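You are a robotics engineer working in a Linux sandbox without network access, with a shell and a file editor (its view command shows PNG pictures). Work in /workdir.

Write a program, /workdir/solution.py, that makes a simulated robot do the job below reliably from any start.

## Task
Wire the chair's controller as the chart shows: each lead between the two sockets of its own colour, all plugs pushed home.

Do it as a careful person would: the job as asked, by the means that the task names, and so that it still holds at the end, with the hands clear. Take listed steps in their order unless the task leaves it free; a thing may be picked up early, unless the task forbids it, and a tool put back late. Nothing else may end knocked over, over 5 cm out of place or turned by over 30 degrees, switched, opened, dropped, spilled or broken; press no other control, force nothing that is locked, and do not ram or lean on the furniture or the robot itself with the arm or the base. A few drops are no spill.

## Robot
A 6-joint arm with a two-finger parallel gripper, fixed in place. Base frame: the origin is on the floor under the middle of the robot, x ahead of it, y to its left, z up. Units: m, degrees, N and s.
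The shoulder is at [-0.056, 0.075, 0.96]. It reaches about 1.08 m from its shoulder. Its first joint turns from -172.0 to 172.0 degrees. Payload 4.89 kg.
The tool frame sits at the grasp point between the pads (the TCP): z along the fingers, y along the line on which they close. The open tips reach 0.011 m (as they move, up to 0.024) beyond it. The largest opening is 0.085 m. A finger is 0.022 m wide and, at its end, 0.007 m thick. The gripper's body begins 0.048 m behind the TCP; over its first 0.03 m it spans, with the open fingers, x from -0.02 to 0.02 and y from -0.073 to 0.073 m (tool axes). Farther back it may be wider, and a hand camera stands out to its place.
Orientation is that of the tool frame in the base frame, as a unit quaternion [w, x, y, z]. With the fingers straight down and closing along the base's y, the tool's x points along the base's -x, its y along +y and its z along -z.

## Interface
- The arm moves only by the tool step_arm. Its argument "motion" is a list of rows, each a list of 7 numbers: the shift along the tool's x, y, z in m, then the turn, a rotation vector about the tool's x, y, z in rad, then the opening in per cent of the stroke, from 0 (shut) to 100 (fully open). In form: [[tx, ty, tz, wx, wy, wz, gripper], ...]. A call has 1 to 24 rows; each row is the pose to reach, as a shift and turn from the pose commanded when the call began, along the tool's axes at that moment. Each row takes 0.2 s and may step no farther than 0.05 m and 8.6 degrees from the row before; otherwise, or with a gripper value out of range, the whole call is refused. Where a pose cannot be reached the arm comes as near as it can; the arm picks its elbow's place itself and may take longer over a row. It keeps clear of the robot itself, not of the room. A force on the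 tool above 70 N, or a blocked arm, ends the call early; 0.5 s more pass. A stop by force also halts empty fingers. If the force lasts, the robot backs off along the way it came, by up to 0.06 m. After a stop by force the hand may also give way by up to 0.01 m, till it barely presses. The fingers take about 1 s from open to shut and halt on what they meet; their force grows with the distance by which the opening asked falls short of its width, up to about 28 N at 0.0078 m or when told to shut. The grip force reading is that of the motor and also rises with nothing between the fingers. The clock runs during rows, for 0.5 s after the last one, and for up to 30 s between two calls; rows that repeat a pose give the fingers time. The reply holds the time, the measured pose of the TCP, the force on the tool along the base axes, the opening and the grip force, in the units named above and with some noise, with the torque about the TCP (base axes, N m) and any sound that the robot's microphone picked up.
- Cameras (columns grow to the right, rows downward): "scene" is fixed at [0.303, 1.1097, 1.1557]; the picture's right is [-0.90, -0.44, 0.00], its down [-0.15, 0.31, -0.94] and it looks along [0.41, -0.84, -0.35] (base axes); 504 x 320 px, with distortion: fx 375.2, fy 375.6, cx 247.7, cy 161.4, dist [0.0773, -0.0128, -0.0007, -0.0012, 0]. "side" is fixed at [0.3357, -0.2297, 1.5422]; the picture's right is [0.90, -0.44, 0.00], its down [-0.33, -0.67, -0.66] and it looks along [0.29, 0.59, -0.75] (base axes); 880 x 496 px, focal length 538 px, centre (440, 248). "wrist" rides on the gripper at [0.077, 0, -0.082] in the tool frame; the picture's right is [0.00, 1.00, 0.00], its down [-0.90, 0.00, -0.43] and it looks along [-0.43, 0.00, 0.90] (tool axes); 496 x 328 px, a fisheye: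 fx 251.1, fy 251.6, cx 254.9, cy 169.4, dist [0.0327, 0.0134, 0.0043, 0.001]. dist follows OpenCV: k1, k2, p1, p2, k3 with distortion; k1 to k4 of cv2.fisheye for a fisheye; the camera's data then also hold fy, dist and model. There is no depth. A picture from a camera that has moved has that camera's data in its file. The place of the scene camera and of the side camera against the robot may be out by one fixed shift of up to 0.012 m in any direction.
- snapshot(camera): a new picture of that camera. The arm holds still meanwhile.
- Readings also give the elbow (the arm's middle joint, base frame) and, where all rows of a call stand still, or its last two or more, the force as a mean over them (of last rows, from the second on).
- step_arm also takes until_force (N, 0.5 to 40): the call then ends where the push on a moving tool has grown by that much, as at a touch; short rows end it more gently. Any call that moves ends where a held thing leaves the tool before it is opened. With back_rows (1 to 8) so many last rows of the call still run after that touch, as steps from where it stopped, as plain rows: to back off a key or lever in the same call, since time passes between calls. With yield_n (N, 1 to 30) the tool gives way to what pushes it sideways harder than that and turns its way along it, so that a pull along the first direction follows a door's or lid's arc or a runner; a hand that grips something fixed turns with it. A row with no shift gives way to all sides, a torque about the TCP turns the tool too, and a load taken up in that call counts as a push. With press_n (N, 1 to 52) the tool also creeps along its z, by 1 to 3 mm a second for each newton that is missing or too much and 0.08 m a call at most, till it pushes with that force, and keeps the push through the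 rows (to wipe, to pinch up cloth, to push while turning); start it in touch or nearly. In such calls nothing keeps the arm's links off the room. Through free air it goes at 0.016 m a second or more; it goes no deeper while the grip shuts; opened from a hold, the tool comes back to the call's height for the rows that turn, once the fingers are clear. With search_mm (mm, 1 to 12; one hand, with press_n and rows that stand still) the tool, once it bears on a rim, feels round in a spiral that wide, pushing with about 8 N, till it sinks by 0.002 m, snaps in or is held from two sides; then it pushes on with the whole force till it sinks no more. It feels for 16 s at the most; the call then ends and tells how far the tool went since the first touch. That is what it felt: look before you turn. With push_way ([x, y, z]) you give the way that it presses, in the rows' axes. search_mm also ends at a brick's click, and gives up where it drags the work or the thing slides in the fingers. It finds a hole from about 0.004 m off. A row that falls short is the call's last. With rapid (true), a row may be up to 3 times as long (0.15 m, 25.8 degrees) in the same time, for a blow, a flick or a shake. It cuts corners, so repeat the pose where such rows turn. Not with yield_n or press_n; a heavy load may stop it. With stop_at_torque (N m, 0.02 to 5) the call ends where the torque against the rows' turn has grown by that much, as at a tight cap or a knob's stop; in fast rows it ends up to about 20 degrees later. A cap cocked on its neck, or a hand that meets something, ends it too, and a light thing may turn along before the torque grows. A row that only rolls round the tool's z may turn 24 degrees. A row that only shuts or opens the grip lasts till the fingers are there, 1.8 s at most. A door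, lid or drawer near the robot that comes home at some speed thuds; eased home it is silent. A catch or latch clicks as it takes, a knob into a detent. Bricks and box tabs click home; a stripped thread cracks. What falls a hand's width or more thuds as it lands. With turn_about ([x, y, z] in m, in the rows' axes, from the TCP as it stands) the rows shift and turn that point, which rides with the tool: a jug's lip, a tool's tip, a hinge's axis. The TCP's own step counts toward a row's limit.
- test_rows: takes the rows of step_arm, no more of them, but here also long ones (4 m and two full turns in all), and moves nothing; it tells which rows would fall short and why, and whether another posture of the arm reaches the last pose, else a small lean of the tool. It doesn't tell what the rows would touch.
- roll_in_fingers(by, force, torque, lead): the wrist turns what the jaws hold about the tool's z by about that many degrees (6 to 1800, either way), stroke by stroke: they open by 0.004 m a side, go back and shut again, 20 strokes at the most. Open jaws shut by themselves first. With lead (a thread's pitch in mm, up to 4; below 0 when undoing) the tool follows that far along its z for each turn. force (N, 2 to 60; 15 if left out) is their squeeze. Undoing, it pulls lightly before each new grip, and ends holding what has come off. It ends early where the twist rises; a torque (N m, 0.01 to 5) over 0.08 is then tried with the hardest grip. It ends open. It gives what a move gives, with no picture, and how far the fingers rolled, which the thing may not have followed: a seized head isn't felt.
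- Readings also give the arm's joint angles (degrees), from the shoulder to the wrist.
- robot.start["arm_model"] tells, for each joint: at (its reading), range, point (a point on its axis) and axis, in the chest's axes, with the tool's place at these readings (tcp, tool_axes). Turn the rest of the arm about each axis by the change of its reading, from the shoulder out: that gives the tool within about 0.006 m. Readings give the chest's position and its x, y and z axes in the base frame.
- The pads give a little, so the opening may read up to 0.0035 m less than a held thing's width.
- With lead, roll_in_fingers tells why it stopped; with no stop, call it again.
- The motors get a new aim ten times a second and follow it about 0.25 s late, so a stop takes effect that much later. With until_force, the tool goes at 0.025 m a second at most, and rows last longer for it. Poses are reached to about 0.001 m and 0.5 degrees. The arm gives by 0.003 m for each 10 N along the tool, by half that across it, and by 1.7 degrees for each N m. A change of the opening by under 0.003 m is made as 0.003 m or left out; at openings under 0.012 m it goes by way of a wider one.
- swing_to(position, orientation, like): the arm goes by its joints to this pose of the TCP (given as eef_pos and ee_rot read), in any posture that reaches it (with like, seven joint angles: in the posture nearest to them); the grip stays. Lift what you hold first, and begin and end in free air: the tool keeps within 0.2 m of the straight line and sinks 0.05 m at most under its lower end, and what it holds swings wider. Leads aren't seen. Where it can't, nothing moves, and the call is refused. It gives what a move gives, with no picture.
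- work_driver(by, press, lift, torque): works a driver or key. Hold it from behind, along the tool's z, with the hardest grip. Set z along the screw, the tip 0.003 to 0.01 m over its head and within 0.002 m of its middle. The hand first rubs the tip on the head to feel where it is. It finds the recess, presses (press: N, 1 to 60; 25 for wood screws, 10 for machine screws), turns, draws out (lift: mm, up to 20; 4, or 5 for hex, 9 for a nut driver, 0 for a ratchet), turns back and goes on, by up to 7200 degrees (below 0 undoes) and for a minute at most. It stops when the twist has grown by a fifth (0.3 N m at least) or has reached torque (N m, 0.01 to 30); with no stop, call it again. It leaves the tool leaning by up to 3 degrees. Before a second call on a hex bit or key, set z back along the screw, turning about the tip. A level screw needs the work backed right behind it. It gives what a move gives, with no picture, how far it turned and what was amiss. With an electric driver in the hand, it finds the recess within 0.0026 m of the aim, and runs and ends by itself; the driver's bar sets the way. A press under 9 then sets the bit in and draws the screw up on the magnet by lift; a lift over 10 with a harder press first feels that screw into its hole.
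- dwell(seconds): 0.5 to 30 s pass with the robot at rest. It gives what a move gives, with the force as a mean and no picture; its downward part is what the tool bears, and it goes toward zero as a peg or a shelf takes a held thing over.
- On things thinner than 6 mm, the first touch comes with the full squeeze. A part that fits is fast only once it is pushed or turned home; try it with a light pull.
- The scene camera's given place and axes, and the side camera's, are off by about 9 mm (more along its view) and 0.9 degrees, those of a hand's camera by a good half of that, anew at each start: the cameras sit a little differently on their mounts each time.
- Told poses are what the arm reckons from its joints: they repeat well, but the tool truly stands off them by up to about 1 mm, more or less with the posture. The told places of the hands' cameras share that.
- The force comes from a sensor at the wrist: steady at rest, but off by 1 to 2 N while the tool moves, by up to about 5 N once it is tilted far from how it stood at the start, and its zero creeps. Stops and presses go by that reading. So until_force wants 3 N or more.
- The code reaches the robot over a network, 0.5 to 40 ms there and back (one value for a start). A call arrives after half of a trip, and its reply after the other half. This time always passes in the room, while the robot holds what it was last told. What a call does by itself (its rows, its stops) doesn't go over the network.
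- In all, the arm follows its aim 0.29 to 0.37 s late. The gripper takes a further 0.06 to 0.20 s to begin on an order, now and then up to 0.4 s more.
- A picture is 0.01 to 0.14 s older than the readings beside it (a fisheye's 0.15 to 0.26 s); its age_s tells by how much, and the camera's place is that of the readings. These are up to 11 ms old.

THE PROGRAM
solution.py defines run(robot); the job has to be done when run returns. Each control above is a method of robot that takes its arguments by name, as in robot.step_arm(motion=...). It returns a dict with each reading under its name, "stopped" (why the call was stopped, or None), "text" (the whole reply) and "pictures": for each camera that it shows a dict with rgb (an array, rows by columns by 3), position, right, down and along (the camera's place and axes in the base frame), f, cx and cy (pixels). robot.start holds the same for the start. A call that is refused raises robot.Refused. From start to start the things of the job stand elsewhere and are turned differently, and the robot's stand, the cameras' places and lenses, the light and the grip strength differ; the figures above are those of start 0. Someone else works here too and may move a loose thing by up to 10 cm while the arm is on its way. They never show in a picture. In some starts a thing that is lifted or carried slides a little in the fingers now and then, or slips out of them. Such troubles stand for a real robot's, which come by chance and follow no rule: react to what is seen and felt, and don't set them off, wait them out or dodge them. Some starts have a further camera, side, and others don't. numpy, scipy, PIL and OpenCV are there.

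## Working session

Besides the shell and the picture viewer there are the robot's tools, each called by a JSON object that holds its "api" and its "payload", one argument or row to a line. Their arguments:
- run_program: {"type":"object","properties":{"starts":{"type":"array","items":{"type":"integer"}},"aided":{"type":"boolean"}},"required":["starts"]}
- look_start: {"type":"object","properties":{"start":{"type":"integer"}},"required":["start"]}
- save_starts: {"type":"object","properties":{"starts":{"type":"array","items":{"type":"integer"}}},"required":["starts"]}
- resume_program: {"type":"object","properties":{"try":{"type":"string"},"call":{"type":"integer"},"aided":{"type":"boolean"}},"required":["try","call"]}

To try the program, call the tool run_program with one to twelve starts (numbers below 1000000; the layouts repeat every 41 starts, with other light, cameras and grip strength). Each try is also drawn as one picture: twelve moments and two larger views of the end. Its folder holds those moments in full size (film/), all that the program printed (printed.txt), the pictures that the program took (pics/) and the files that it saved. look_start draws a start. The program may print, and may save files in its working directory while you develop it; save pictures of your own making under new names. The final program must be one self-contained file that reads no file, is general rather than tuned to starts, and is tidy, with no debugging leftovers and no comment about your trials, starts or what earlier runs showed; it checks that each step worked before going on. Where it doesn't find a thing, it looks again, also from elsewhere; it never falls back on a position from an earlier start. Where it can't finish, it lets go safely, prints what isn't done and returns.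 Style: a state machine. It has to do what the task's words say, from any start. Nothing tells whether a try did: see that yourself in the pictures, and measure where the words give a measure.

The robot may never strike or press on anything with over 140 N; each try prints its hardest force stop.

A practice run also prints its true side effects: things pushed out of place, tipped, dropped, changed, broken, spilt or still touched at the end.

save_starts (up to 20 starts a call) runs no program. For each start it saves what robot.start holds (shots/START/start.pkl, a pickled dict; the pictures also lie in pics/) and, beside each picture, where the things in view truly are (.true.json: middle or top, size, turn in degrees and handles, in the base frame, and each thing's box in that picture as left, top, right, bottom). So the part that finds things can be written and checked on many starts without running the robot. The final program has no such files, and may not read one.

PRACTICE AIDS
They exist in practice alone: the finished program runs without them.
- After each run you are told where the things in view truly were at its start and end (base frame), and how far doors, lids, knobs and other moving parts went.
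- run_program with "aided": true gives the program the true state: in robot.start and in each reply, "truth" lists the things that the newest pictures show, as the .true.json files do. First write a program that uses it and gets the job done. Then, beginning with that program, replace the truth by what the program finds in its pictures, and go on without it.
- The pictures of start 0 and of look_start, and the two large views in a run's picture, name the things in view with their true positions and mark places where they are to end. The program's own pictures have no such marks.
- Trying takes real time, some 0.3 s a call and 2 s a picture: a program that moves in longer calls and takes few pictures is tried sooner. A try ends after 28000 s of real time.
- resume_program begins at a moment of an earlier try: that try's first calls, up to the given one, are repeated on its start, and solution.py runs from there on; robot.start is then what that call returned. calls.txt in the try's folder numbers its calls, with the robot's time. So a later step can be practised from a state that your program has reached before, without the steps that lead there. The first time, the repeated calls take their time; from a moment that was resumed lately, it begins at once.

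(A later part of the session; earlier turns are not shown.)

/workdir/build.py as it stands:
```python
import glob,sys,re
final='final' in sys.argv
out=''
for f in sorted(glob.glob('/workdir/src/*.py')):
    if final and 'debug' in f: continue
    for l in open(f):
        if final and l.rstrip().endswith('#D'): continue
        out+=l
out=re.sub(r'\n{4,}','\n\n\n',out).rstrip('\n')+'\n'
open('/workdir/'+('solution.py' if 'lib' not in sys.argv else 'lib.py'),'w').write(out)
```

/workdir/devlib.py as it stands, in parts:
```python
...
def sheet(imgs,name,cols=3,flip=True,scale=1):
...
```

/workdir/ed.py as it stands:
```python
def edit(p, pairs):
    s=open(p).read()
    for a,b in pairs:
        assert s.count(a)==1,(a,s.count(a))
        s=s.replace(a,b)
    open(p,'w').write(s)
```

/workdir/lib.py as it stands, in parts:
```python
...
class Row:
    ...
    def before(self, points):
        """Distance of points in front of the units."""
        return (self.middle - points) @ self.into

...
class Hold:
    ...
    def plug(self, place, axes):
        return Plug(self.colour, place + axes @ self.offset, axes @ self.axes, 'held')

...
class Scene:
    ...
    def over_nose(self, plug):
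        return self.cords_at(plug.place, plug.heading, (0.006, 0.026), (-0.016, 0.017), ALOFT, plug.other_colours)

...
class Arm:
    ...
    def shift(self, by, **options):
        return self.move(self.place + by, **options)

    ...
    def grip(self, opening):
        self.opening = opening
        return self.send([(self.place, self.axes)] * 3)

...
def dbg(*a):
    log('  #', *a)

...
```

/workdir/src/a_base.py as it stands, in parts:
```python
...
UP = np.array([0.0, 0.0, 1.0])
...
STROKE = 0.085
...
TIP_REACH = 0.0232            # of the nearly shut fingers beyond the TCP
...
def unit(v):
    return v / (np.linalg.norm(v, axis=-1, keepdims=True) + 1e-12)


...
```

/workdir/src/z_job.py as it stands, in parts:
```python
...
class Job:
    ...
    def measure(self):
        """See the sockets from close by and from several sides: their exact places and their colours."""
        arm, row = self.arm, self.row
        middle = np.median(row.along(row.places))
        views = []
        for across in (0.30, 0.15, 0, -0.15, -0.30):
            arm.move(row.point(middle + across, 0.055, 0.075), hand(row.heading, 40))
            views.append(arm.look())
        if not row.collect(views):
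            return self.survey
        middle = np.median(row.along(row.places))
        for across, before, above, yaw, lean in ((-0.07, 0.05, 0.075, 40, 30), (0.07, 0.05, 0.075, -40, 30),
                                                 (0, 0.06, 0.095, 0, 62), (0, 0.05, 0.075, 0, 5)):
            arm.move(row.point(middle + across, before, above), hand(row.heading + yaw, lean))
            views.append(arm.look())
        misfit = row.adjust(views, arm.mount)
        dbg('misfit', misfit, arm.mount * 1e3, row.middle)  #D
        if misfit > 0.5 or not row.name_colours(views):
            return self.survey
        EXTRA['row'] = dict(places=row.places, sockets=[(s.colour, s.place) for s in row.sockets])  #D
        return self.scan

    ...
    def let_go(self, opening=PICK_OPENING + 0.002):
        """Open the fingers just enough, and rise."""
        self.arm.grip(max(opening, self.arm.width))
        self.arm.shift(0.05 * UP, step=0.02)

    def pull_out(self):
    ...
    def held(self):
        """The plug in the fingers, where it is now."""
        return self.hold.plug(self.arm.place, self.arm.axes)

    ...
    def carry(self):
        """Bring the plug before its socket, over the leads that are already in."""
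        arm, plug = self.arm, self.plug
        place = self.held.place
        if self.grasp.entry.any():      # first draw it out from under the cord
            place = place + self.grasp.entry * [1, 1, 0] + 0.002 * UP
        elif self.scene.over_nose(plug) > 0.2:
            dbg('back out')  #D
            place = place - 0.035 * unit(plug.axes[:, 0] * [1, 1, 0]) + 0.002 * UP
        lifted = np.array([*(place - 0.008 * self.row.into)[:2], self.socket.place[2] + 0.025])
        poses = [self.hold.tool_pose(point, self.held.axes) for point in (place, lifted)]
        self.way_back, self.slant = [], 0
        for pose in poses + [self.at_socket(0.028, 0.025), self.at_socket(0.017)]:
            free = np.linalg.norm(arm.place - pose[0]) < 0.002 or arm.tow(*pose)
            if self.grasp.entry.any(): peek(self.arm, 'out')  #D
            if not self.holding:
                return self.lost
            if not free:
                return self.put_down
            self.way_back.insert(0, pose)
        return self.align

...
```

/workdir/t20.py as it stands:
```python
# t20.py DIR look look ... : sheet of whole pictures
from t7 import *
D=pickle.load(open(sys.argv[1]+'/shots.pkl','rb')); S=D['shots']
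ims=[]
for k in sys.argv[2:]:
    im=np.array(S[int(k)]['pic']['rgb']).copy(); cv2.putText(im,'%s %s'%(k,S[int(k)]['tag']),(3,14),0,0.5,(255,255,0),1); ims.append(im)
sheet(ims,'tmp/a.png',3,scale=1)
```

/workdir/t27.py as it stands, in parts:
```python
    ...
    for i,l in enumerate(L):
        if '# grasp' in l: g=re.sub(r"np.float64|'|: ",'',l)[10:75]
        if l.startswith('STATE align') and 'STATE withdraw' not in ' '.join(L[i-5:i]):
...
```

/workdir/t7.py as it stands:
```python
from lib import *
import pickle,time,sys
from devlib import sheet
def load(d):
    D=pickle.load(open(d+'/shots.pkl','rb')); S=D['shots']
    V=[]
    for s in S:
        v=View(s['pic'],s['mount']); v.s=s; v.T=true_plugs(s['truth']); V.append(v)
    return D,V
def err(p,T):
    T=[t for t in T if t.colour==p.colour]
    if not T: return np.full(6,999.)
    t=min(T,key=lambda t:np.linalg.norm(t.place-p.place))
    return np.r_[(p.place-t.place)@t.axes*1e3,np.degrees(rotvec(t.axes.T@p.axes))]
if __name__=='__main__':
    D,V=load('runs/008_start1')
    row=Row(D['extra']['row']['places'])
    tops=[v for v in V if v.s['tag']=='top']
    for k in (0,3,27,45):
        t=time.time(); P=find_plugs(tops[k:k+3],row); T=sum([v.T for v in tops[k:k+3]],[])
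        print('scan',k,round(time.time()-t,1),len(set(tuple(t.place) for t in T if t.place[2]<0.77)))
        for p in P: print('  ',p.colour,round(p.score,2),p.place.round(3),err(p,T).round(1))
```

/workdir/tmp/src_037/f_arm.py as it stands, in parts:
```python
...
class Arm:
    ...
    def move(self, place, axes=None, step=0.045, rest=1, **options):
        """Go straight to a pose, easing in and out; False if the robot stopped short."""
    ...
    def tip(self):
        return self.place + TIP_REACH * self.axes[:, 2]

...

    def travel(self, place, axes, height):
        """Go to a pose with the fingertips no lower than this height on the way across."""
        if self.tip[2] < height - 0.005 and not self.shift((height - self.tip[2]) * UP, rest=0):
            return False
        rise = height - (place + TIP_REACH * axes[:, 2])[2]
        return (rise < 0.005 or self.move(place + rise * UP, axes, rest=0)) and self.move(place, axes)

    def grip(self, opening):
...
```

```bash
cd /workdir && for d in runs/039_start*; do echo "== $d"; grep '# way in\|FAIL\|pop\|passed its limit\|# pull\|# way out' $d/log.txt | sed "s/  # //; s/np.float64//; s/array//; s/'//g; s/  */ /g; s/\(\.[0-9]\{3\}\)[0-9]*/\1/g" | cut -c1-120; done; grep -B9 'passed its limit' runs/039_start223/log.txt | cut -c1-170
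```

```text
== runs/039_start144
way in 28 ((1.370), ([ 0.005 , -0.033, 0.015 ]))
way in 9 ((0.600), ([ 0.028, -0.008, 0.001 ]))
FAIL put_down green
way in 8 ((0.819), ([ 0.029, -0.004, 0.001 ]))
FAIL put_down green
pull 0.038 {k: 11, lean: 10, back: 0, z: 0.002, cords: 0.0, between: 0.0}
way out [-0.043 0.024 0. 0. ] 8.101
FAIL hoist green
 mv 364 t 459. [0.610, 0.208, 0.868] err [-0.1 0. 0.7] [0.2 0.2 0. ] F [-0.3 -0.1 -0.7] w 0.086 [heard: pop]
FAIL check_all yellow
FAIL inspect yellow
FAIL take blue
way in 23 ((0.899), ([-0.023, 0.038, 0.001 ]))
way in 16 ((1.370), ([ 0.000, -0.033, 0.015 ]))
== runs/039_start209
way in 25 ((1.200), ([-0.033, -0.050, 0.001 ]))
way in 16 ((1.370), ([ 0.021, -0.025, 0.015 ]))
FAIL put_down yellow
FAIL check_all green
way in 16 ((1.299), ([ 0.007, -0.028, 0.015 ]))
FAIL check_all green
FAIL check_all green
FAIL inspect green
== runs/039_start210
way in 25 ((1.2), ([-0.059, 0.003, 0.001 ]))
== runs/039_start213
way in 28 ((0.6), ([0.028, 0.010, 0.001 ]))
FAIL check_all blue
FAIL inspect blue
== runs/039_start219
way in 13 ((0.999), ([ 0.007, -0.013, 0.015 ]))
== runs/039_start223
 mv 200 t 301.4 [0.791, 0.208, 0.813] err [ 1.9 0.5 -35.7] [0.1 0.2 0.1] F [-1.5 -0.1 0.6] w 0.029 [stops so far: 1, the
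FAIL hover green
FAIL hover green
pull 1.385 {k: 19, lean: 10, back: 0, z: 0.083, cords: 0.06, between: 0.0}
way out [-0.011 -0.059 0. 0. ] 0.962
FAIL hoist green
FAIL check_all yellow
FAIL inspect yellow
== runs/039_start224
way in 17 ((1.548), ([0.018, 0.038 , 0.015 ]))
FAIL take white
way in 13 ((0.599), ([0.020, 0.021, 0.001 ]))
FAIL put_down white
pull 0.233 {k: 11, lean: 10, back: 0, z: 0.002, cords: 0.0, between: 0.0}
way out [-0.037 -0.04 0. 0. ] 0.55
FAIL hoist white
== runs/039_start261
way in 3 ((1.370), ([-0.019, -0.027, 0.015 ]))
STATE insert 294.
    mv 196 t 295.6 [0.7852, 0.2083, 0.799] err [-4.5  0.4 -0.3] [ 0.1  0.5 -0.2] F [-1.3  0.5  0.5] w 0.0201 {'until_force': 12} ["stopped in row 3: the force on the tool
  # probe gap 2.7937 False
STATE push 295.6
    mv 197 t 296.9 [0.7898, 0.2083, 0.7992] err [-9.2  0.   0.2] [-0.1  0.8  0.1] F [-31.1  -1.8   4.5] w 0.0201 {'until_force': 32} ['heard: snap']
  # push gap -1.543 True [-31.1  -1.8   4.5]
STATE release 296.9
    mv 198 t 298.2 [0.7897, 0.2083, 0.799] err [ 4.6 -0.  -0.2] [-0.  -0.4  0. ] F [-15.1  -1.1   2.5] w 0.0201  
    mv 199 t 300.2 [0.7896, 0.2083, 0.799] err [-0.1  0.   0. ] [-0.  -0.1  0. ] F [-0.9  0.1  0.4] w 0.0297  
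    mv 200 t 301.4 [0.7915, 0.2088, 0.8133] err [  1.9   0.5 -35.7] [0.1 0.2 0.1] F [-1.5 -0.1  0.6] w 0.0297  ['stops so far: 1, the hardest at 70 N', 'stopped in row 4:
```

```bash
cd /workdir && python3 - <<'E'
from ed import edit
edit('src/z_job.py',[
('''        """Open the fingers just enough, and rise."""
        self.arm.grip(max(opening, self.arm.width))
        self.arm.shift(0.05 * UP, step=0.02)
''','''        """Open the fingers just enough, draw them back from the units' front, and rise."""
        arm = self.arm
        arm.grip(max(opening, arm.width))
        if self.row.before(arm.tip) < 0.025:
            arm.shift(-0.008 * self.row.into, rest=0)
        arm.shift(0.05 * UP, step=0.02)
''')])
E
for r in 144 209 224; do echo == $r; grep -B16 'FAIL put_down\|FAIL take' runs/039_start$r/log.txt | grep 'stopped\|look\|FAIL\|short' | sed 's/  */ /g' | cut -c1-125 | head -24; done
```

```text
== 144
 look 78 entry call 254
 look 79 entry call 256
 look 80 entry call 258
 # short [-0.2977 0.3158 0.0911]
 look 81 grip call 260
 mv 261 t 356. [0.7207, 0.1854, 0.7667] err [-26.8 6.7 -2.1] [-0. 0. -0.] F [ 0.3 -0.8 -1. ] w 0.02 {'until_force': 4.5} ["st
 look 82 out call 262
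 look 83 putdown call 263
 # FAIL put_down green
 look 99 entry call 303
 look 100 entry call 305
 look 101 entry call 307
 # short [-0.2511 0.0907 -0.0941]
 look 102 grip call 309
 mv 310 t 401.5 [0.728, 0.1846, 0.7665] err [-25.5 4.1 -1.8] [0. 0. 0.] F [ 0.3 -0.2 -0.8] w 0.02 {'until_force': 4.5} ["stop
 look 103 out call 311
 look 104 putdown call 312
 # FAIL put_down green
 look 152 hover call 463
 mv 466 t 600.2 [0.6016, 0.4741, 0.7727] err [0.7 0.2 6.3] [-0.2 -0.3 -0. ] F [-0.7 0.5 -0.1] w 0.028 {'until_force': 5} ["st
 # short [0.6551 0.1626 6.3328]
 look 153 badgrip call 468
 # FAIL take blue
== 209
 look 78 entry call 254
 look 79 entry call 256
 look 80 entry call 258
 # short [-0.3061 0.1205 0.0465]
 look 81 grip call 260
 mv 261 t 377.7 [0.5861, 0.2022, 0.7662] err [-19.6 22.9 -2.1] [-0.1 -0.1 -0. ] F [ 1.8 -1.1 0.1] w 0.02 {'until_force': 4.5}
 look 82 out call 262
 look 83 putdown call 263
 # FAIL put_down yellow
== 224
 look 87 entry call 302
 look 88 entry call 304
 mv 305 t 466.1 [0.7093, 0.1353, 0.7762] err [ 0.5 -0.3 5.2] [ 0.1 -0.1 -0.3] F [-0.1 -0.2 -0.9] w 0.0281 {'until_force': 5} 
 # short [ 0.5381 -0.3331 5.2221]
 look 89 badgrip call 307
 # FAIL take white
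 look 95 entry call 325
 look 96 entry call 327
 look 97 entry call 329
 # short [0.161 0.4165 0.631 ]
 look 98 grip call 331
 mv 332 t 499.9 [0.7243, 0.1398, 0.7718] err [-17. -18.2 -1.8] [0. 0. 0.] F [-0.1 0.1 -1.9] w 0.02 {'until_force': 4.5} ["sto
 look 99 out call 333
 look 100 putdown call 334
 # FAIL put_down white
```

```bash
cd /workdir && python3 - <<'E'
from ed import edit
s=open('src/z_job.py').read()
a=s.index("        place = self.held.place\n        if self.grasp.entry.any():"); b=s.index("        lifted = ")
s=s[:a]+'''        out = self.grasp.entry * [1, 1, 0]
        if not out.any() and self.scene.over_nose(plug) > 0.2:
            out = -0.035 * unit(plug.axes[:, 0] * [1, 1, 0])
        if out.any():                   # it is first drawn out from under a cord, just off the bench
            dbg('back out')  #D
            arm.shift(0.003 * UP, rest=0)
        place = self.held.place + out
'''+s[b:]
open('src/z_job.py','w').write(s)
E
python3 build.py lib; python3 - <<'E'
from t7 import *
ims=[]
for d,ks in (('144',(152,153)),('224',(86,87,88,89))):
    S=pickle.load(open('runs/039_start%s/shots.pkl'%d,'rb'))['shots']
    for k in ks:
        ims.append(np.array(S[k]['pic']['rgb'])[110:,100:400].copy()); print(d,k,S[k]['tag'],S[k]['width'])
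sheet(ims,'tmp/a.png',3,scale=1)
E
grep -A2 'look 152 hover' runs/039_start144/log.txt | cut -c1-170;  grep -A2 'look 86 hover' runs/039_start224/log.txt | cut -c1-170; grep -n 'pop' -B12 runs/039_start144/log.txt | grep 'mv\|STATE\|look' | sed 's/  */ /g' | cut -c1-110
```

```text
144 152 hover 0.05
144 153 badgrip 0.0
224 86 hover 0.05
224 87 entry 0.0281
224 88 entry 0.0275
224 89 badgrip 0.0
    look 152 hover call 463
  # hover (0.75, '[0.6208 0.468  0.7467]', 'roll', 0, 'err [ 0.1 -1.  -0.3][0.2 0.5 0.4]')
  # grasp (np.float64(2.53), {'cant': 0, 'slant': 0.0, 'along': -0.013, 'lean': 20, 'yaw': 0, 'roll': 0, 'low': 0.0, 'high': 0.16})
    look 86 hover call 298
  # hover (0.56, '[0.721  0.1398 0.7469]', 'roll', 1, 'err [ 1.2  0.4 -0.1][ 0.5 -0.1  0.7]')
  # grasp (np.float64(4.8), {'cant': 0, 'slant': 0.0, 'along': -0.005, 'lean': 20, 'yaw': 0, 'roll': 0, 'low': 0.39, 'high': 2.21})
619- mv 354 t 446.8 [0.6527, 0.189, 0.7998] err [-0.2 1.1 -0.6] [-0.1 -0.1 -0.2] F [ 0.6 -0.2 -0.7] w 0.0041 {
620- mv 355 t 448.8 [0.6523, 0.1926, 0.8348] err [-0.3 -0.1 -0.3] [ 0.3 -0.1 0.2] F [ 0.6 0.7 -0.1] w 0.0041 {
621- look 121 hoist call 356
622- mv 357 t 450.2 [0.636, 0.2023, 0.835] err [ 0.8 -0.2 -0.1] [-0.3 0. -0.4] F [ 0.6 0.5 -0.3] w 0.0041 {'un
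623- look 122 hoist call 358
624- mv 359 t 452.2 [0.6235, 0.2054, 0.8025] err [0.1 0.1 0.3] [-0.1 -0.2 -0.1] F [ 0.6 0.1 -0.4] w 0.0041 {'u
625- mv 360 t 454.2 [0.6111, 0.2085, 0.7689] err [ 0.4 0.1 -0.5] [0.3 0. 0.1] F [2.3 0. 0.1] w 0.0041 {'until_
626- look 123 hoist call 361
627- mv 362 t 455.6 [0.611, 0.208, 0.7691] err [-0.1 -0.5 0.2] [ 0. -0.1 -0. ] F [ 3.2 -0.1 0.1] w 0.016 
628- mv 363 t 457.2 [0.6108, 0.2084, 0.8188] err [-0.2 0.4 -0.3] [0. 0. 0.] F [ 1.6 -0.1 -1.5] w 0.0155 
630-STATE scan 457.2
631: mv 364 t 459. [0.6107, 0.2084, 0.8681] err [-0.1 0. 0.7] [0.2 0.2 0. ] F [-0.3 -0.1 -0.7] w 0.086 ['heard
```

View /workdir/tmp/a.png

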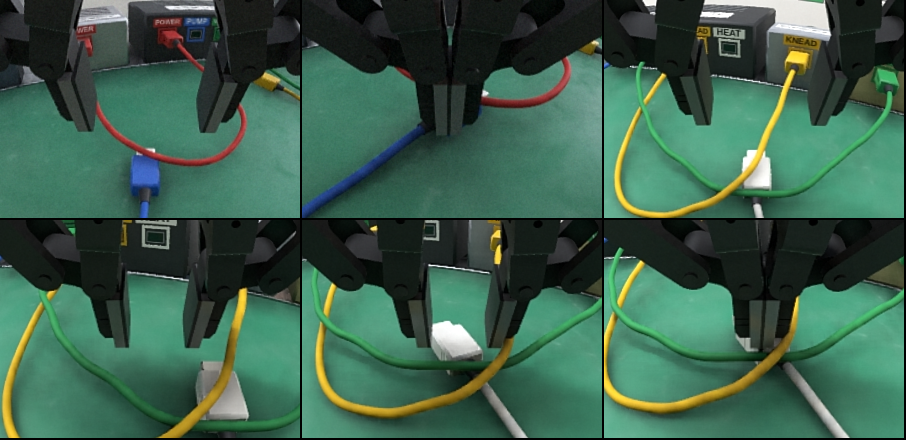

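```bash
cd /workdir && python3 - <<'E'
from ed import edit
edit('src/f_arm.py',[
('''    def travel(self, place, axes, height):
        """Go to a pose with the fingertips no lower than this height on the way across."""
        if self.tip[2] < height - 0.005 and not self.shift((height - self.tip[2]) * UP, rest=0):
            return False
        rise = height - (place + TIP_REACH * axes[:, 2])[2]
        return (rise < 0.005 or self.move(place + rise * UP, axes, rest=0)) and self.move(place, axes)
''','''    def rise(self, height):
        """Bring the fingertips up to this height at least."""
        return self.tip[2] > height - 0.005 or self.shift((height - self.tip[2]) * UP, rest=0)

    def travel(self, place, axes, height):
        """Go to a pose with the fingertips no lower than this height on the way across."""
        below = height - (place + TIP_REACH * axes[:, 2])[2]
        return (self.rise(height) and (below < 0.005 or self.move(place + below * UP, axes, rest=0))
                and self.move(place, axes))
''')])
edit('src/z_job.py',[
("""        arm, row = self.arm, self.row
        arm.opening = STROKE
""","""        arm, row = self.arm, self.row
        arm.rise(self.high)
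        arm.opening = STROKE
""")])
E
python3 build.py
```

```text
(no output)
```

{"api": "run_program", "payload": {
  "starts": [185,226,302,265,250,264],
  "aided": true
}}

```text
start 185: the program ran to its end; ended at 566 s after 414 calls; force stops 0; side effects: none; picture: runs/040_start185/film.png
truly, at the start (base frame, m): red lead middle [0.625, 0.505, 0.745]; red plug middle [0.71, 0.408, 0.747], turned -118.0 degrees; red plug middle [0.759, 0.5, 0.747], turned -118.0 degrees; blue lead middle [0.498, 0.56, 0.742]; blue plug middle [0.603, 0.479, 0.747], turned -105.0 degrees; blue plug middle [0.629, 0.58, 0.747], turned -105.0 degrees; yellow lead middle [0.619, 0.303, 0.743]; yellow plug middle [0.75, 0.328, 0.747], turned -102.0 degrees; yellow plug middle [0.727, 0.226, 0.747], turned -102.0 degrees; green lead middle [0.604, 0.147, 0.743]; green plug middle [0.732, 0.182, 0.747], turned -98.0 degrees; green plug middle [0.718, 0.079, 0.747], turned -95.0 degrees; white lead middle [0.552, 0.054, 0.745]; white plug middle [0.666, 0.125, 0.747], turned -82.0 degrees; white plug middle [0.68, 0.02, 0.747], turned -82.0 degrees
truly, at the end (base frame, m): red lead middle [0.682, 0.434, 0.761]; red plug middle [0.8, 0.384, 0.782], turned -90.0 degrees; red plug middle [0.8, 0.495, 0.782], turned -90.0 degrees; blue lead middle [0.704, 0.489, 0.771]; blue plug middle [0.8, 0.342, 0.782], turned -90.0 degrees; blue plug middle [0.8, 0.635, 0.782], turned -90.0 degrees; yellow lead middle [0.681, 0.197, 0.761]; yellow plug middle [0.8, 0.258, 0.782], turned -90.0 degrees; yellow plug middle [0.8, 0.135, 0.782], turned -90.0 degrees; green lead middle [0.701, 0.158, 0.765]; green plug middle [0.8, 0.3, 0.782], turned -90.0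 degrees; green plug middle [0.8, 0.042, 0.782], turned -90.0 degrees; white lead middle [0.699, 0.096, 0.767]; white plug middle [0.8, 0.216, 0.782], turned -90.0 degrees; white plug middle [0.8, -0.05, 0.782], turned -90.0 degrees
A blue plug was missed by the fingers.
All leads are wired.
1 566

start 226: the program ran to its end; ended at 609 s after 435 calls; force stops 0; side effects: none; picture: runs/040_start226/film.png
truly, at the start (base frame, m): red lead middle [0.625, 0.506, 0.745]; red plug middle [0.71, 0.409, 0.747], turned -118.0 degrees; red plug middle [0.759, 0.5, 0.747], turned -118.0 degrees; blue lead middle [0.498, 0.561, 0.742]; blue plug middle [0.602, 0.479, 0.747], turned -105.0 degrees; blue plug middle [0.629, 0.58, 0.747], turned -105.0 degrees; yellow lead middle [0.619, 0.303, 0.743]; yellow plug middle [0.749, 0.328, 0.747], turned -102.0 degrees; yellow plug middle [0.727, 0.226, 0.747], turned -102.0 degrees; green lead middle [0.604, 0.147, 0.743]; green plug middle [0.732, 0.183, 0.747], turned -98.0 degrees; green plug middle [0.718, 0.08, 0.747], turned -95.0 degrees; white lead middle [0.552, 0.054, 0.745]; white plug middle [0.666, 0.125, 0.747], turned -82.0 degrees; white plug middle [0.68, 0.02, 0.747], turned -82.0 degrees
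truly, at the end (base frame, m): red lead middle [0.682, 0.434, 0.761]; red plug middle [0.8, 0.385, 0.782], turned -90.0 degrees; red plug middle [0.8, 0.496, 0.782], turned -90.0 degrees; blue lead middle [0.704, 0.489, 0.77]; blue plug middle [0.8, 0.343, 0.782], turned -90.0 degrees; blue plug middle [0.8, 0.635, 0.782], turned -90.0 degrees; yellow lead middle [0.681, 0.197, 0.761]; yellow plug middle [0.8, 0.258, 0.782], turned -90.0 degrees; yellow plug middle [0.8, 0.136, 0.782], turned -90.0 degrees; green lead middle [0.7, 0.158, 0.766]; green plug middle [0.8, 0.3, 0.782], turned -90.0 degrees; green plug middle [0.8, 0.042, 0.782], turned -90.0 degrees; white lead middle [0.7, 0.096, 0.767]; white plug middle [0.8, 0.217, 0.782], turned -90.0 degrees; white plug middle [0.8, -0.05, 0.782], turned -90.0 degrees
A blue plug was put down, to be taken afresh.
All leads are wired.
1 609

start 302: the program ran to its end; ended at 575 s after 407 calls; force stops 0; side effects: none; picture: runs/040_start302/film.png
truly, at the start (base frame, m): red lead middle [0.536, 0.362, 0.743]; red plug middle [0.653, 0.299, 0.747], turned -95.0 degrees; red plug middle [0.662, 0.403, 0.747], turned -95.0 degrees; blue lead middle [0.572, 0.512, 0.743]; blue plug middle [0.687, 0.446, 0.747], turned -97.0 degrees; blue plug middle [0.7, 0.549, 0.747], turned -97.0 degrees; yellow lead middle [0.609, 0.192, 0.745]; yellow plug middle [0.713, 0.277, 0.747], turned -66.0 degrees; yellow plug middle [0.736, 0.187, 0.747], turned -73.0 degrees; green lead middle [0.632, 0.092, 0.743]; green plug middle [0.762, 0.089, 0.747], turned -115.0 degrees; green plug middle [0.723, -0.005, 0.747], turned -112.0 degrees; white lead middle [0.515, 0.003, 0.743]; white plug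 middle [0.638, 0.054, 0.747], turned -88.0 degrees; white plug middle [0.635, -0.051, 0.747], turned -92.0 degrees
truly, at the end (base frame, m): red lead middle [0.68, 0.338, 0.761]; red plug middle [0.8, 0.284, 0.782], turned -90.0 degrees; red plug middle [0.8, 0.395, 0.782], turned -90.0 degrees; blue lead middle [0.704, 0.389, 0.771]; blue plug middle [0.8, 0.243, 0.782], turned -90.0 degrees; blue plug middle [0.8, 0.535, 0.782], turned -90.0 degrees; yellow lead middle [0.681, 0.096, 0.761]; yellow plug middle [0.8, 0.158, 0.782], turned -90.0 degrees; yellow plug middle [0.8, 0.035, 0.782], turned -90.0 degrees; green lead middle [0.701, 0.058, 0.765]; green plug middle [0.8, 0.2, 0.782], turned -90.0 degrees; green plug middle [0.8, -0.058, 0.782], turned -90.0 degrees; white lead middle [0.699, -0.006, 0.763]; white plug middle [0.8, 0.117, 0.782], turned -90.0 degrees; white plug middle [0.8, -0.149, 0.782], turned -91.0 degrees; limit switch middle [1.006, 0.702, 0.753], turned -90.0 degrees
A white plug may have come loose.
A white plug is not home.
All leads are wired.
2 575

start 265: the program ran to its end; ended at 539 s after 384 calls; force stops 0; side effects: none; picture: runs/040_start265/film.png
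truly, at the start (base frame, m): red lead middle [0.679, 0.468, 0.743]; red plug middle [0.805, 0.426, 0.747], turned -85.0 degrees; red plug middle [0.797, 0.529, 0.747], turned -85.0 degrees; blue lead middle [0.526, 0.506, 0.74]; blue plug middle [0.656, 0.478, 0.747], turned -80.0 degrees; blue plug middle [0.636, 0.58, 0.747], turned -80.0 degrees; yellow lead middle [0.632, 0.298, 0.743]; yellow plug middle [0.755, 0.347, 0.747], turned -92.0 degrees; yellow plug middle [0.752, 0.243, 0.747], turned -92.0 degrees; green lead middle [0.691, 0.137, 0.743]; green plug middle [0.814, 0.187, 0.747], turned -91.0 degrees; green plug middle [0.812, 0.083, 0.747], turned -91.0 degrees; white lead middle [0.591, 0.021, 0.744]; white plug middle [0.691, 0.108, 0.747], turned -71.0 degrees; white plug middle [0.723, 0.012, 0.747], turned -71.0 degrees
truly, at the end (base frame, m): red lead middle [0.73, 0.436, 0.761]; red plug middle [0.85, 0.385, 0.782], turned -90.0 degrees; red plug middle [0.85, 0.496, 0.782], turned -90.0 degrees; blue lead middle [0.754, 0.489, 0.771]; blue plug middle [0.85, 0.343, 0.782], turned -90.0 degrees; blue plug middle [0.85, 0.636, 0.782], turned -90.0 degrees; yellow lead middle [0.731, 0.194, 0.764]; yellow plug middle [0.85, 0.259, 0.782], turned -90.0 degrees; yellow plug middle [0.85, 0.135, 0.782], turned -90.0 degrees; green lead middle [0.745, 0.173, 0.766]; green plug middle [0.85, 0.301, 0.782], turned -90.0 degrees; green plug middle [0.85, 0.042, 0.782], turned -90.0 degrees; white lead middle [0.749, 0.084, 0.761]; white plug middle [0.85, 0.217, 0.782], turned -90.0 degrees; white plug middle [0.85, -0.05, 0.782], turned -90.0 degrees; limit switch middle [1.056, 0.802, 0.753], turned -90.0 degrees
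A white plug was missed by the fingers.
All leads are wired.
1 538

start 250: the program ran to its end; ended at 539 s after 385 calls; force stops 0; side effects: none; picture: runs/040_start250/film.png
truly, at the start (base frame, m): red lead middle [0.466, 0.285, 0.743]; red plug middle [0.594, 0.251, 0.747], turned -82.0 degrees; red plug middle [0.579, 0.354, 0.747], turned -82.0 degrees; blue lead middle [0.544, 0.495, 0.743]; blue plug middle [0.663, 0.437, 0.747], turned -93.0 degrees; blue plug middle [0.668, 0.541, 0.747], turned -93.0 degrees; yellow lead middle [0.469, 0.245, 0.744]; yellow plug middle [0.584, 0.311, 0.747], turned -83.0 degrees; yellow plug middle [0.597, 0.208, 0.747], turned -83.0 degrees; green lead middle [0.533, 0.104, 0.743]; green plug middle [0.65, 0.167, 0.747], turned -85.0 degrees; green plug middle [0.659, 0.063, 0.747], turned -85.0 degrees; white lead middle [0.401, 0.091, 0.743]; white plug middle [0.534, 0.095, 0.747], turned -111.0 degrees; white plug middle [0.495, -0.002, 0.747], turned -112.0 degrees
truly, at the end (base frame, m): red lead middle [0.58, 0.392, 0.763]; red plug middle [0.7, 0.334, 0.782], turned -90.0 degrees; red plug middle [0.7, 0.445, 0.782], turned -90.0 degrees; blue lead middle [0.605, 0.439, 0.765]; blue plug middle [0.7, 0.292, 0.782], turned -91.0 degrees; blue plug middle [0.7, 0.585, 0.782], turned -90.0 degrees; yellow lead middle [0.581, 0.155, 0.763]; yellow plug middle [0.7, 0.208, 0.782], turned -90.0 degrees; yellow plug middle [0.7, 0.085, 0.782], turned -90.0 degrees; green lead middle [0.595, 0.121, 0.765]; green plug middle [0.7, 0.25, 0.782], turned -89.0 degrees; green plug middle [0.7, -0.008, 0.782], turned -91.0 degrees; white lead middle [0.597, 0.031, 0.766]; white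 plug middle [0.7, 0.166, 0.782], turned -90.0 degrees; white plug middle [0.7, -0.1, 0.782], turned -90.0 degrees
All leads are wired.
0 539

start 264: the program ran to its end; ended at 658 s after 460 calls; force stops 0; side effects: none; picture: runs/040_start264/film.png
truly, at the start (base frame, m): red lead middle [0.595, 0.319, 0.743]; red plug middle [0.709, 0.247, 0.747], turned -98.0 degrees; red plug middle [0.723, 0.35, 0.747], turned -98.0 degrees; blue lead middle [0.637, 0.592, 0.743]; blue plug middle [0.738, 0.507, 0.747], turned -107.0 degrees; blue plug middle [0.769, 0.606, 0.747], turned -107.0 degrees; yellow lead middle [0.582, 0.229, 0.745]; yellow plug middle [0.687, 0.304, 0.747], turned -83.0 degrees; yellow plug middle [0.717, 0.196, 0.747], turned -80.0 degrees; green lead middle [0.569, 0.092, 0.746]; green plug middle [0.618, 0.225, 0.747], turned -38.0 degrees; green plug middle [0.673, 0.146, 0.748], turned -32.0 degrees; white lead middle [0.573, 0.049, 0.743]; white plug middle [0.705, 0.068, 0.747], turned -104.0 degrees; white plug middle [0.677, -0.031, 0.747], turned -105.0 degrees
truly, at the end (base frame, m): red lead middle [0.68, 0.386, 0.761]; red plug middle [0.8, 0.334, 0.782], turned -90.0 degrees; red plug middle [0.8, 0.446, 0.782], turned -90.0 degrees; blue lead middle [0.704, 0.439, 0.771]; blue plug middle [0.8, 0.293, 0.782], turned -90.0 degrees; blue plug middle [0.8, 0.586, 0.782], turned -90.0 degrees; yellow lead middle [0.693, 0.114, 0.761]; yellow plug middle [0.8, 0.208, 0.782], turned -90.0 degrees; yellow plug middle [0.8, 0.086, 0.782], turned -90.0 degrees; green lead middle [0.696, 0.123, 0.762]; green plug middle [0.8, 0.25, 0.782], turned -90.0 degrees; green plug middle [0.8, -0.008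, 0.782], turned -90.0 degrees; white lead middle [0.699, 0.034, 0.761]; white plug middle [0.8, 0.166, 0.782], turned -90.0 degrees; white plug middle [0.8, -0.1, 0.782], turned -91.0 degrees; limit switch middle [1.006, 0.752, 0.753], turned -90.0 degrees
A green plug is not where it was seen.
A green plug is not where it was seen.
A green plug lay awkwardly and had to be moved by its cord.
A yellow plug may have come loose.
A yellow plug is not home.
All leads are wired.
5 658
```

```bash
cd /workdir; grep '# chosen\|# pull\|# way\|FAIL\|hover (\|hover None\|pop\|STATE follow\|end of cord\|look [0-9]* \(hover\|cord\|hoist\)' runs/040_start264/log.txt | sed "s/  # //; s/'//g; s/  */ /g; s/\(\.[0-9]\{3\}\)[0-9]*/\1/g" | cut -c1-130 | sed -n '13,42p'
```

```text
chosen yellow ([0.716 0.195 0.746], 12) to [0.809 0.084 0.781]
 look 46 hover call 152
hover (0.98, [0.716 0.195 0.746], roll, 0, err [-1.2 -0.7 -0.2][ 0.2 -0.1 0.7])
chosen yellow ([0.704 0.360 0.746], 38) to [0.809 0.207 0.781]
 look 54 hover call 182
hover (0.97, [0.703 0.360 0.749], roll, -1, err [-1.6 -0.5 0.8][-1.3 0.4 -0.3])
chosen blue ([0.738 0.505 0.746], -17) to [0.809 0.291 0.781]
 look 64 hover call 220
hover (0.97, [0.737 0.506 0.746], roll, 0, err [-0.5 -0.7 -0.7][-0. -0.9 -0.2])
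chosen blue ([0.771 0.596 0.746], 52) to [0.809 0.584 0.781]
 look 72 hover call 251
hover (0.97, [0.770 0.597 0.746], roll, 0, err [-1.3 0.1 -0.6][-0.5 -0.1 -0.2])
chosen green ([0.672 0.145 0.746], 52) to [ 0.809 -0.008 0.781]
 look 80 hover call 284
hover (0.96, [0.672 0.145 0.746], roll, 0, err [-0.7 -0.2 -0.6][ 0.3 -0.1 -0.4])
chosen green ([0.698 0.104 0.746], 99) to [0.809 0.249 0.781]
 look 88 hover call 317
hover None
FAIL hover green
chosen green ([0.697 0.104 0.746], 99) to [0.809 0.249 0.781]
 look 93 hover call 329
hover None
FAIL hover green
chosen green ([0.697 0.104 0.746], 99) to [0.809 0.249 0.781]
 look 98 hover call 341
hover None
STATE follow_cord 494.2
end of cord [0.704 0.098 0.755] [ 0.347 0.684 -0.640] err [10.9 3.9 5.5][-71.9 4.1 97.5]
pull 1.519 {k: 22, lean: 10, back: 0, z: 0.089, cords: 0.0, between: 0.0}
way out [-0.028 -0.032 0. 0. ] 0.547
```

```bash
cd /workdir && python3 t20.py runs/040_start264 80 85 88 111 112 114; grep 'look 1[01][0-9]' runs/040_start264/log.txt | awk '{printf "%s %s; ", $2,$3}'
```

```text
100 top; 101 top; 102 top; 103 top; 104 top; 105 top; 106 top; 107 top; 108 top; 109 top; 110 top; 111 top; 112 cord; 113 hoist; 114 hoist; 115 hoist; 116 top; 117 top; 118 top; 119 top; 
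```

View /workdir/tmp/a.png

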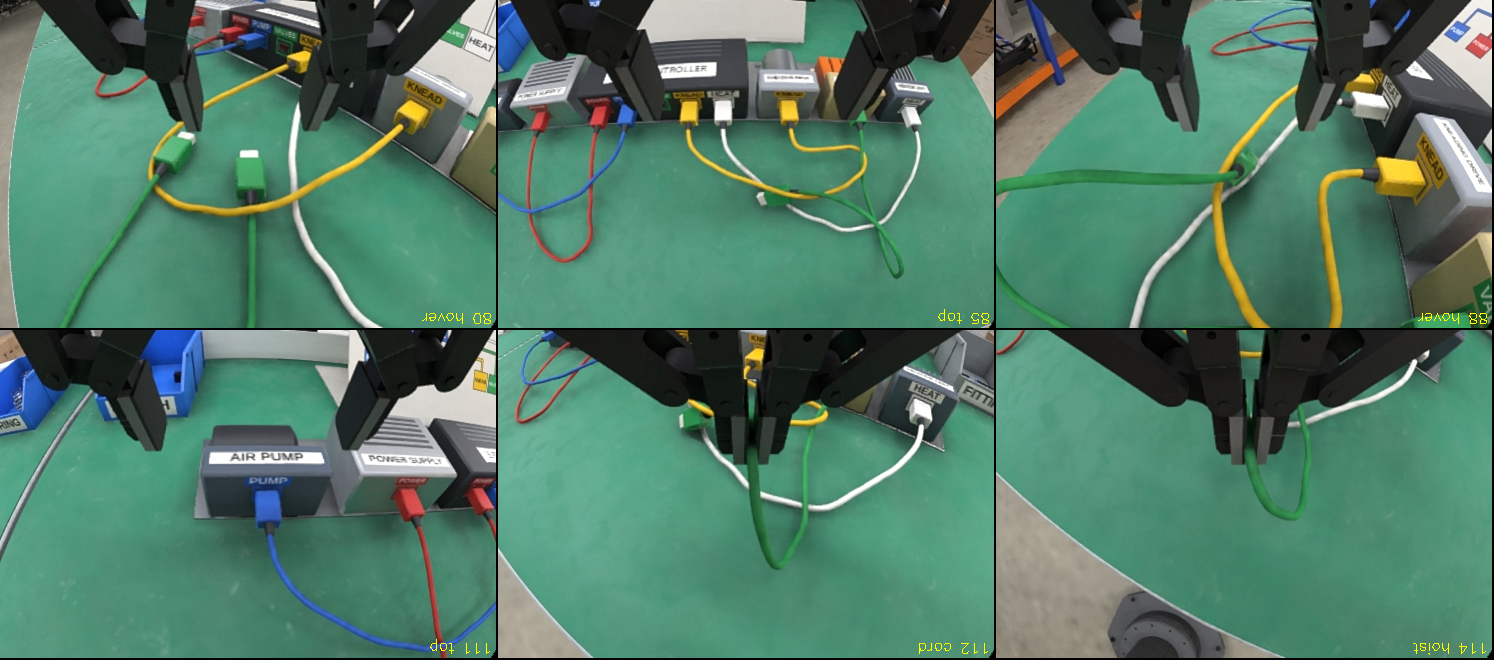

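```bash
cd /workdir && cat stress.py; echo ------; cat stress2.py
```

```text
class Messy(Job):
    drops = [(80, 20), (0, 150), (-85, -100), (80, -10)]
    def carry(self):
        if not self.drops or self.socket.tries:
            return super().carry()
        arm = self.arm
        roll, yaw = self.drops[0]; self.drops = self.drops[1:]
        here = self.held.place
        there = self.row.point(self.row.along(here), 0.15, 0.085 if roll else 0.03)
        arm.shift(0.10 * UP)
        R = turn('z', yaw) @ turn('x', roll) @ hand(0, 0 if abs(yaw) > 60 else 20)
        arm.move(there + 0.03 * UP, R, until_force=9); arm.move(there, R, until_force=8)
        arm.grip(0.05)
        if roll:
            arm.shift(-0.05 * R[:, 2] + 0.01 * UP)
        arm.shift(0.06 * UP); arm.move(arm.place, hand(0, 10))
        dbg('DROPPED', self.plug.colour, roll, yaw)
        return self.retry('was dropped for practice')
Job = Messy
------

class Slippy(Job):
    """Lets plugs slip at random points of the carry."""
    def carry(self):
        if not hasattr(self, 'rng'):
            self.rng = np.random.default_rng(int(abs(self.row.middle[0]) * 1e7) % 100000); self.left = 4
        arm = self.arm
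        if self.left and self.rng.random() < 0.45:
            self.left -= 1
            when = [int(self.rng.integers(1, 4))]; share = self.rng.uniform(0.3, 1.0)
            real = arm.tow; n = [0]
            def tow(place, axes):
                arm.tow = real
                n[0] += 1
                if n[0] < when[0]:
                    r = real(place, axes); arm.tow = tow; return r
                tw = rotvec(axes @ arm.axes.T)
                real(arm.place + share * (place - arm.place), from_rotvec(share * tw) @ arm.axes)
                arm.grip(0.03); arm.grip(0.0)
                dbg('DROPPED', self.plug.colour, n[0], round(share, 2))
                return False
            arm.tow = tow
        return super().carry()
Job = Slippy
```

```bash
cd /workdir && python3 build.py lib && cat lib.py stress2.py > solution.py && sed -i 's/        print(f.A {self.socket.colour} plug {why}..)/        pass/' solution.py && grep -c "plug {why}" solution.py
```

```text
0
```

{"api": "run_program", "payload": {
  "starts": [267,343,351,61,63,65],
  "aided": true
}}

```text
start 267: the program ran to its end; ended at 703 s after 499 calls; force stops 0; side effects: none; picture: runs/041_start267/film.png
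truly, at the start (base frame, m): red lead middle [0.625, 0.505, 0.745]; red plug middle [0.71, 0.408, 0.747], turned -118.0 degrees; red plug middle [0.759, 0.5, 0.747], turned -118.0 degrees; blue lead middle [0.498, 0.56, 0.742]; blue plug middle [0.603, 0.479, 0.747], turned -105.0 degrees; blue plug middle [0.629, 0.58, 0.747], turned -105.0 degrees; yellow lead middle [0.619, 0.303, 0.743]; yellow plug middle [0.75, 0.328, 0.747], turned -102.0 degrees; yellow plug middle [0.727, 0.226, 0.747], turned -102.0 degrees; green lead middle [0.604, 0.147, 0.743]; green plug middle [0.732, 0.182, 0.747], turned -98.0 degrees; green plug middle [0.718, 0.079, 0.747], turned -95.0 degrees; white lead middle [0.552, 0.054, 0.745]; white plug middle [0.666, 0.125, 0.747], turned -82.0 degrees; white plug middle [0.68, 0.02, 0.747], turned -82.0 degrees
truly, at the end (base frame, m): red lead middle [0.681, 0.438, 0.762]; red plug middle [0.8, 0.384, 0.782], turned -90.0 degrees; red plug middle [0.8, 0.495, 0.782], turned -90.0 degrees; blue lead middle [0.704, 0.489, 0.771]; blue plug middle [0.8, 0.342, 0.782], turned -91.0 degrees; blue plug middle [0.8, 0.635, 0.782], turned -89.0 degrees; yellow lead middle [0.681, 0.197, 0.761]; yellow plug middle [0.8, 0.258, 0.782], turned -90.0 degrees; yellow plug middle [0.8, 0.135, 0.782], turned -90.0 degrees; green lead middle [0.7, 0.158, 0.766]; green plug middle [0.8, 0.3, 0.782], turned -90.0 degrees; green plug middle [0.8, 0.042, 0.782], turned -90.0 degrees; white lead middle [0.699, 0.096, 0.767]; white plug middle [0.8, 0.216, 0.782], turned -90.0 degrees; white plug middle [0.8, -0.05, 0.782], turned -91.0 degrees; limit switch middle [1.006, 0.802, 0.753], turned -90.0 degrees
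All leads are wired.
6 703

start 343: the program ran to its end; ended at 685 s after 485 calls; force stops 0; side effects: none; picture: runs/041_start343/film.png
truly, at the start (base frame, m): red lead middle [0.536, 0.362, 0.743]; red plug middle [0.653, 0.299, 0.747], turned -95.0 degrees; red plug middle [0.662, 0.403, 0.747], turned -95.0 degrees; blue lead middle [0.572, 0.512, 0.743]; blue plug middle [0.687, 0.446, 0.747], turned -97.0 degrees; blue plug middle [0.7, 0.549, 0.747], turned -97.0 degrees; yellow lead middle [0.609, 0.192, 0.745]; yellow plug middle [0.713, 0.277, 0.747], turned -66.0 degrees; yellow plug middle [0.736, 0.187, 0.747], turned -73.0 degrees; green lead middle [0.632, 0.092, 0.743]; green plug middle [0.762, 0.089, 0.747], turned -115.0 degrees; green plug middle [0.723, -0.005, 0.747], turned -112.0 degrees; white lead middle [0.515, 0.003, 0.743]; white plug middle [0.638, 0.054, 0.747], turned -88.0 degrees; white plug middle [0.635, -0.051, 0.747], turned -92.0 degrees
truly, at the end (base frame, m): red lead middle [0.68, 0.338, 0.761]; red plug middle [0.8, 0.285, 0.782], turned -90.0 degrees; red plug middle [0.8, 0.395, 0.782], turned -90.0 degrees; blue lead middle [0.704, 0.389, 0.771]; blue plug middle [0.8, 0.242, 0.782], turned -90.0 degrees; blue plug middle [0.8, 0.535, 0.782], turned -90.0 degrees; yellow lead middle [0.681, 0.097, 0.761]; yellow plug middle [0.8, 0.158, 0.782], turned -90.0 degrees; yellow plug middle [0.8, 0.036, 0.782], turned -90.0 degrees; green lead middle [0.701, 0.058, 0.764]; green plug middle [0.8, 0.2, 0.782], turned -90.0 degrees; green plug middle [0.8, -0.058, 0.782], turned -90.0 degrees; white lead middle [0.699, -0.007, 0.763]; white plug middle [0.8, 0.117, 0.782], turned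 -90.0 degrees; white plug middle [0.8, -0.15, 0.782], turned -90.0 degrees
All leads are wired.
9 685

start 351: the program ran to its end; ended at 716 s after 484 calls; force stops 0; side effects: none; picture: runs/041_start351/film.png
truly, at the start (base frame, m): red lead middle [0.588, 0.401, 0.745]; red plug middle [0.72, 0.407, 0.747], turned -67.0 degrees; red plug middle [0.678, 0.499, 0.747], turned -65.0 degrees; blue lead middle [0.613, 0.644, 0.743]; blue plug middle [0.743, 0.672, 0.747], turned -54.0 degrees; blue plug middle [0.682, 0.757, 0.747], turned -54.0 degrees; yellow lead middle [0.619, 0.333, 0.743]; yellow plug middle [0.751, 0.338, 0.747], turned -111.0 degrees; yellow plug middle [0.713, 0.241, 0.747], turned -111.0 degrees; green lead middle [0.481, 0.357, 0.741]; green plug middle [0.604, 0.41, 0.748], turned -89.0 degrees; green plug middle [0.6, 0.304, 0.747], turned -90.0 degrees; white lead middle [0.597, 0.05, 0.743]; white plug middle [0.699, 0.135, 0.747], turned -73.0 degrees; white plug middle [0.729, 0.035, 0.747], turned -73.0 degrees
truly, at the end (base frame, m): red lead middle [0.681, 0.532, 0.761]; red plug middle [0.8, 0.484, 0.782], turned -90.0 degrees; red plug middle [0.8, 0.596, 0.782], turned -90.0 degrees; blue lead middle [0.704, 0.589, 0.771]; blue plug middle [0.8, 0.443, 0.782], turned -90.0 degrees; blue plug middle [0.8, 0.735, 0.782], turned -89.0 degrees; yellow lead middle [0.681, 0.301, 0.76]; yellow plug middle [0.8, 0.359, 0.782], turned -90.0 degrees; yellow plug middle [0.8, 0.236, 0.782], turned -90.0 degrees; green lead middle [0.695, 0.272, 0.768]; green plug middle [0.8, 0.4, 0.782], turned -90.0 degrees; green plug middle [0.8, 0.143, 0.782], turned -91.0 degrees; white lead middle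 [0.697, 0.184, 0.765]; white plug middle [0.8, 0.316, 0.782], turned -90.0 degrees; white plug middle [0.8, 0.05, 0.782], turned -90.0 degrees
All leads are wired.
5 716

start 61: the program ran to its end; ended at 742 s after 517 calls; force stops 0; side effects: none; picture: runs/041_start61/film.png
truly, at the start (base frame, m): red lead middle [0.538, 0.262, 0.744]; red plug middle [0.656, 0.202, 0.747], turned -94.0 degrees; red plug middle [0.662, 0.306, 0.747], turned -94.0 degrees; blue lead middle [0.514, 0.513, 0.743]; blue plug middle [0.637, 0.463, 0.747], turned -89.0 degrees; blue plug middle [0.635, 0.567, 0.747], turned -89.0 degrees; yellow lead middle [0.541, 0.214, 0.743]; yellow plug middle [0.665, 0.26, 0.747], turned -93.0 degrees; yellow plug middle [0.66, 0.156, 0.747], turned -92.0 degrees; green lead middle [0.516, 0.099, 0.743]; green plug middle [0.649, 0.111, 0.747], turned -108.0 degrees; green plug middle [0.616, 0.012, 0.747], turned -109.0 degrees; white lead middle [0.536, -0.163, 0.743]; white plug middle [0.622, -0.062, 0.747], turned -64.0 degrees; white plug middle [0.668, -0.155, 0.747], turned -64.0 degrees
truly, at the end (base frame, m): red lead middle [0.63, 0.342, 0.761]; red plug middle [0.75, 0.284, 0.782], turned -90.0 degrees; red plug middle [0.75, 0.395, 0.782], turned -90.0 degrees; blue lead middle [0.654, 0.388, 0.771]; blue plug middle [0.75, 0.242, 0.782], turned -90.0 degrees; blue plug middle [0.75, 0.535, 0.782], turned -90.0 degrees; yellow lead middle [0.631, 0.096, 0.761]; yellow plug middle [0.75, 0.158, 0.782], turned -90.0 degrees; yellow plug middle [0.75, 0.035, 0.782], turned -90.0 degrees; green lead middle [0.646, 0.073, 0.765]; green plug middle [0.75, 0.2, 0.782], turned -90.0 degrees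; green plug middle [0.75, -0.058, 0.782], turned -90.0 degrees; white lead middle [0.647, -0.016, 0.768]; white plug middle [0.75, 0.116, 0.782], turned -90.0 degrees; white plug middle [0.75, -0.15, 0.782], turned -90.0 degrees
All leads are wired.
7 742

start 63: the program ran to its end; ended at 738 s after 501 calls; force stops 0; side effects: none; picture: runs/041_start63/film.png
truly, at the start (base frame, m): red lead middle [0.623, 0.461, 0.743]; red plug middle [0.746, 0.411, 0.747], turned -89.0 degrees; red plug middle [0.745, 0.515, 0.747], turned -89.0 degrees; blue lead middle [0.534, 0.663, 0.743]; blue plug middle [0.606, 0.552, 0.747], turned -124.0 degrees; blue plug middle [0.664, 0.639, 0.747], turned -124.0 degrees; yellow lead middle [0.594, 0.293, 0.743]; yellow plug middle [0.709, 0.359, 0.747], turned -83.0 degrees; yellow plug middle [0.721, 0.256, 0.747], turned -83.0 degrees; green lead middle [0.502, 0.31, 0.743]; green plug middle [0.635, 0.297, 0.747], turned -119.0 degrees; green plug middle [0.584, 0.206, 0.747], turned -119.0 degrees; white lead middle [0.625, -0.046, 0.743]; white plug middle [0.712, 0.055, 0.747], turned -64.0 degrees; white plug middle [0.757, -0.039, 0.747], turned -64.0 degrees
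truly, at the end (base frame, m): red lead middle [0.68, 0.438, 0.762]; red plug middle [0.8, 0.384, 0.782], turned -90.0 degrees; red plug middle [0.8, 0.495, 0.782], turned -90.0 degrees; blue lead middle [0.704, 0.489, 0.771]; blue plug middle [0.8, 0.342, 0.782], turned -91.0 degrees; blue plug middle [0.8, 0.635, 0.782], turned -90.0 degrees; yellow lead middle [0.681, 0.195, 0.76]; yellow plug middle [0.8, 0.258, 0.782], turned -90.0 degrees; yellow plug middle [0.8, 0.135, 0.782], turned -90.0 degrees; green lead middle [0.695, 0.172, 0.768]; green plug middle [0.8, 0.3, 0.782], turned -90.0 degrees; green plug middle [0.8, 0.042, 0.782], turned -90.0 degrees; white lead middle [0.697, 0.084, 0.766]; white plug middle [0.8, 0.216, 0.782], turned -90.0 degrees; white plug middle [0.8, -0.05, 0.782], turned -90.0 degrees; limit switch middle [1.093, 0.758, 0.753], turned -92.0 degrees
All leads are wired.
6 738

start 65: the program ran to its end; ended at 717 s after 475 calls; force stops 0; side effects: none; picture: runs/041_start65/film.png
truly, at the start (base frame, m): red lead middle [0.519, 0.424, 0.743]; red plug middle [0.648, 0.393, 0.747], turned -81.0 degrees; red plug middle [0.631, 0.496, 0.747], turned -81.0 degrees; blue lead middle [0.635, 0.7, 0.743]; blue plug middle [0.748, 0.632, 0.747], turned -98.0 degrees; blue plug middle [0.762, 0.735, 0.747], turned -98.0 degrees; yellow lead middle [0.597, 0.22, 0.744]; yellow plug middle [0.671, 0.33, 0.747], turned -61.0 degrees; yellow plug middle [0.728, 0.241, 0.747], turned -57.0 degrees; green lead middle [0.538, 0.221, 0.744]; green plug middle [0.663, 0.267, 0.747], turned -92.0 degrees; green plug middle [0.656, 0.165, 0.747], turned -95.0 degrees; white lead middle [0.552, -0.013,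 0.743]; white plug middle [0.673, 0.042, 0.747], turned -89.0 degrees; white plug middle [0.675, -0.062, 0.747], turned -89.0 degrees
truly, at the end (base frame, m): red lead middle [0.68, 0.44, 0.761]; red plug middle [0.8, 0.385, 0.782], turned -90.0 degrees; red plug middle [0.8, 0.496, 0.782], turned -90.0 degrees; blue lead middle [0.704, 0.489, 0.771]; blue plug middle [0.8, 0.342, 0.782], turned -90.0 degrees; blue plug middle [0.8, 0.636, 0.782], turned -90.0 degrees; yellow lead middle [0.681, 0.191, 0.762]; yellow plug middle [0.8, 0.258, 0.782], turned -90.0 degrees; yellow plug middle [0.8, 0.135, 0.782], turned -90.0 degrees; green lead middle [0.695, 0.173, 0.765]; green plug middle [0.8, 0.3, 0.782], turned -90.0 degrees; green plug middle [0.8, 0.042, 0.782], turned -90.0 degrees; white lead middle [0.696, 0.085, 0.769]; white plug middle [0.8, 0.216, 0.782], turned -90.0 degrees; white plug middle [0.8, -0.05, 0.782], turned -90.0 degrees; limit switch middle [1.093, 0.759, 0.753], turned -92.0 degrees
All leads are wired.
7 717
```

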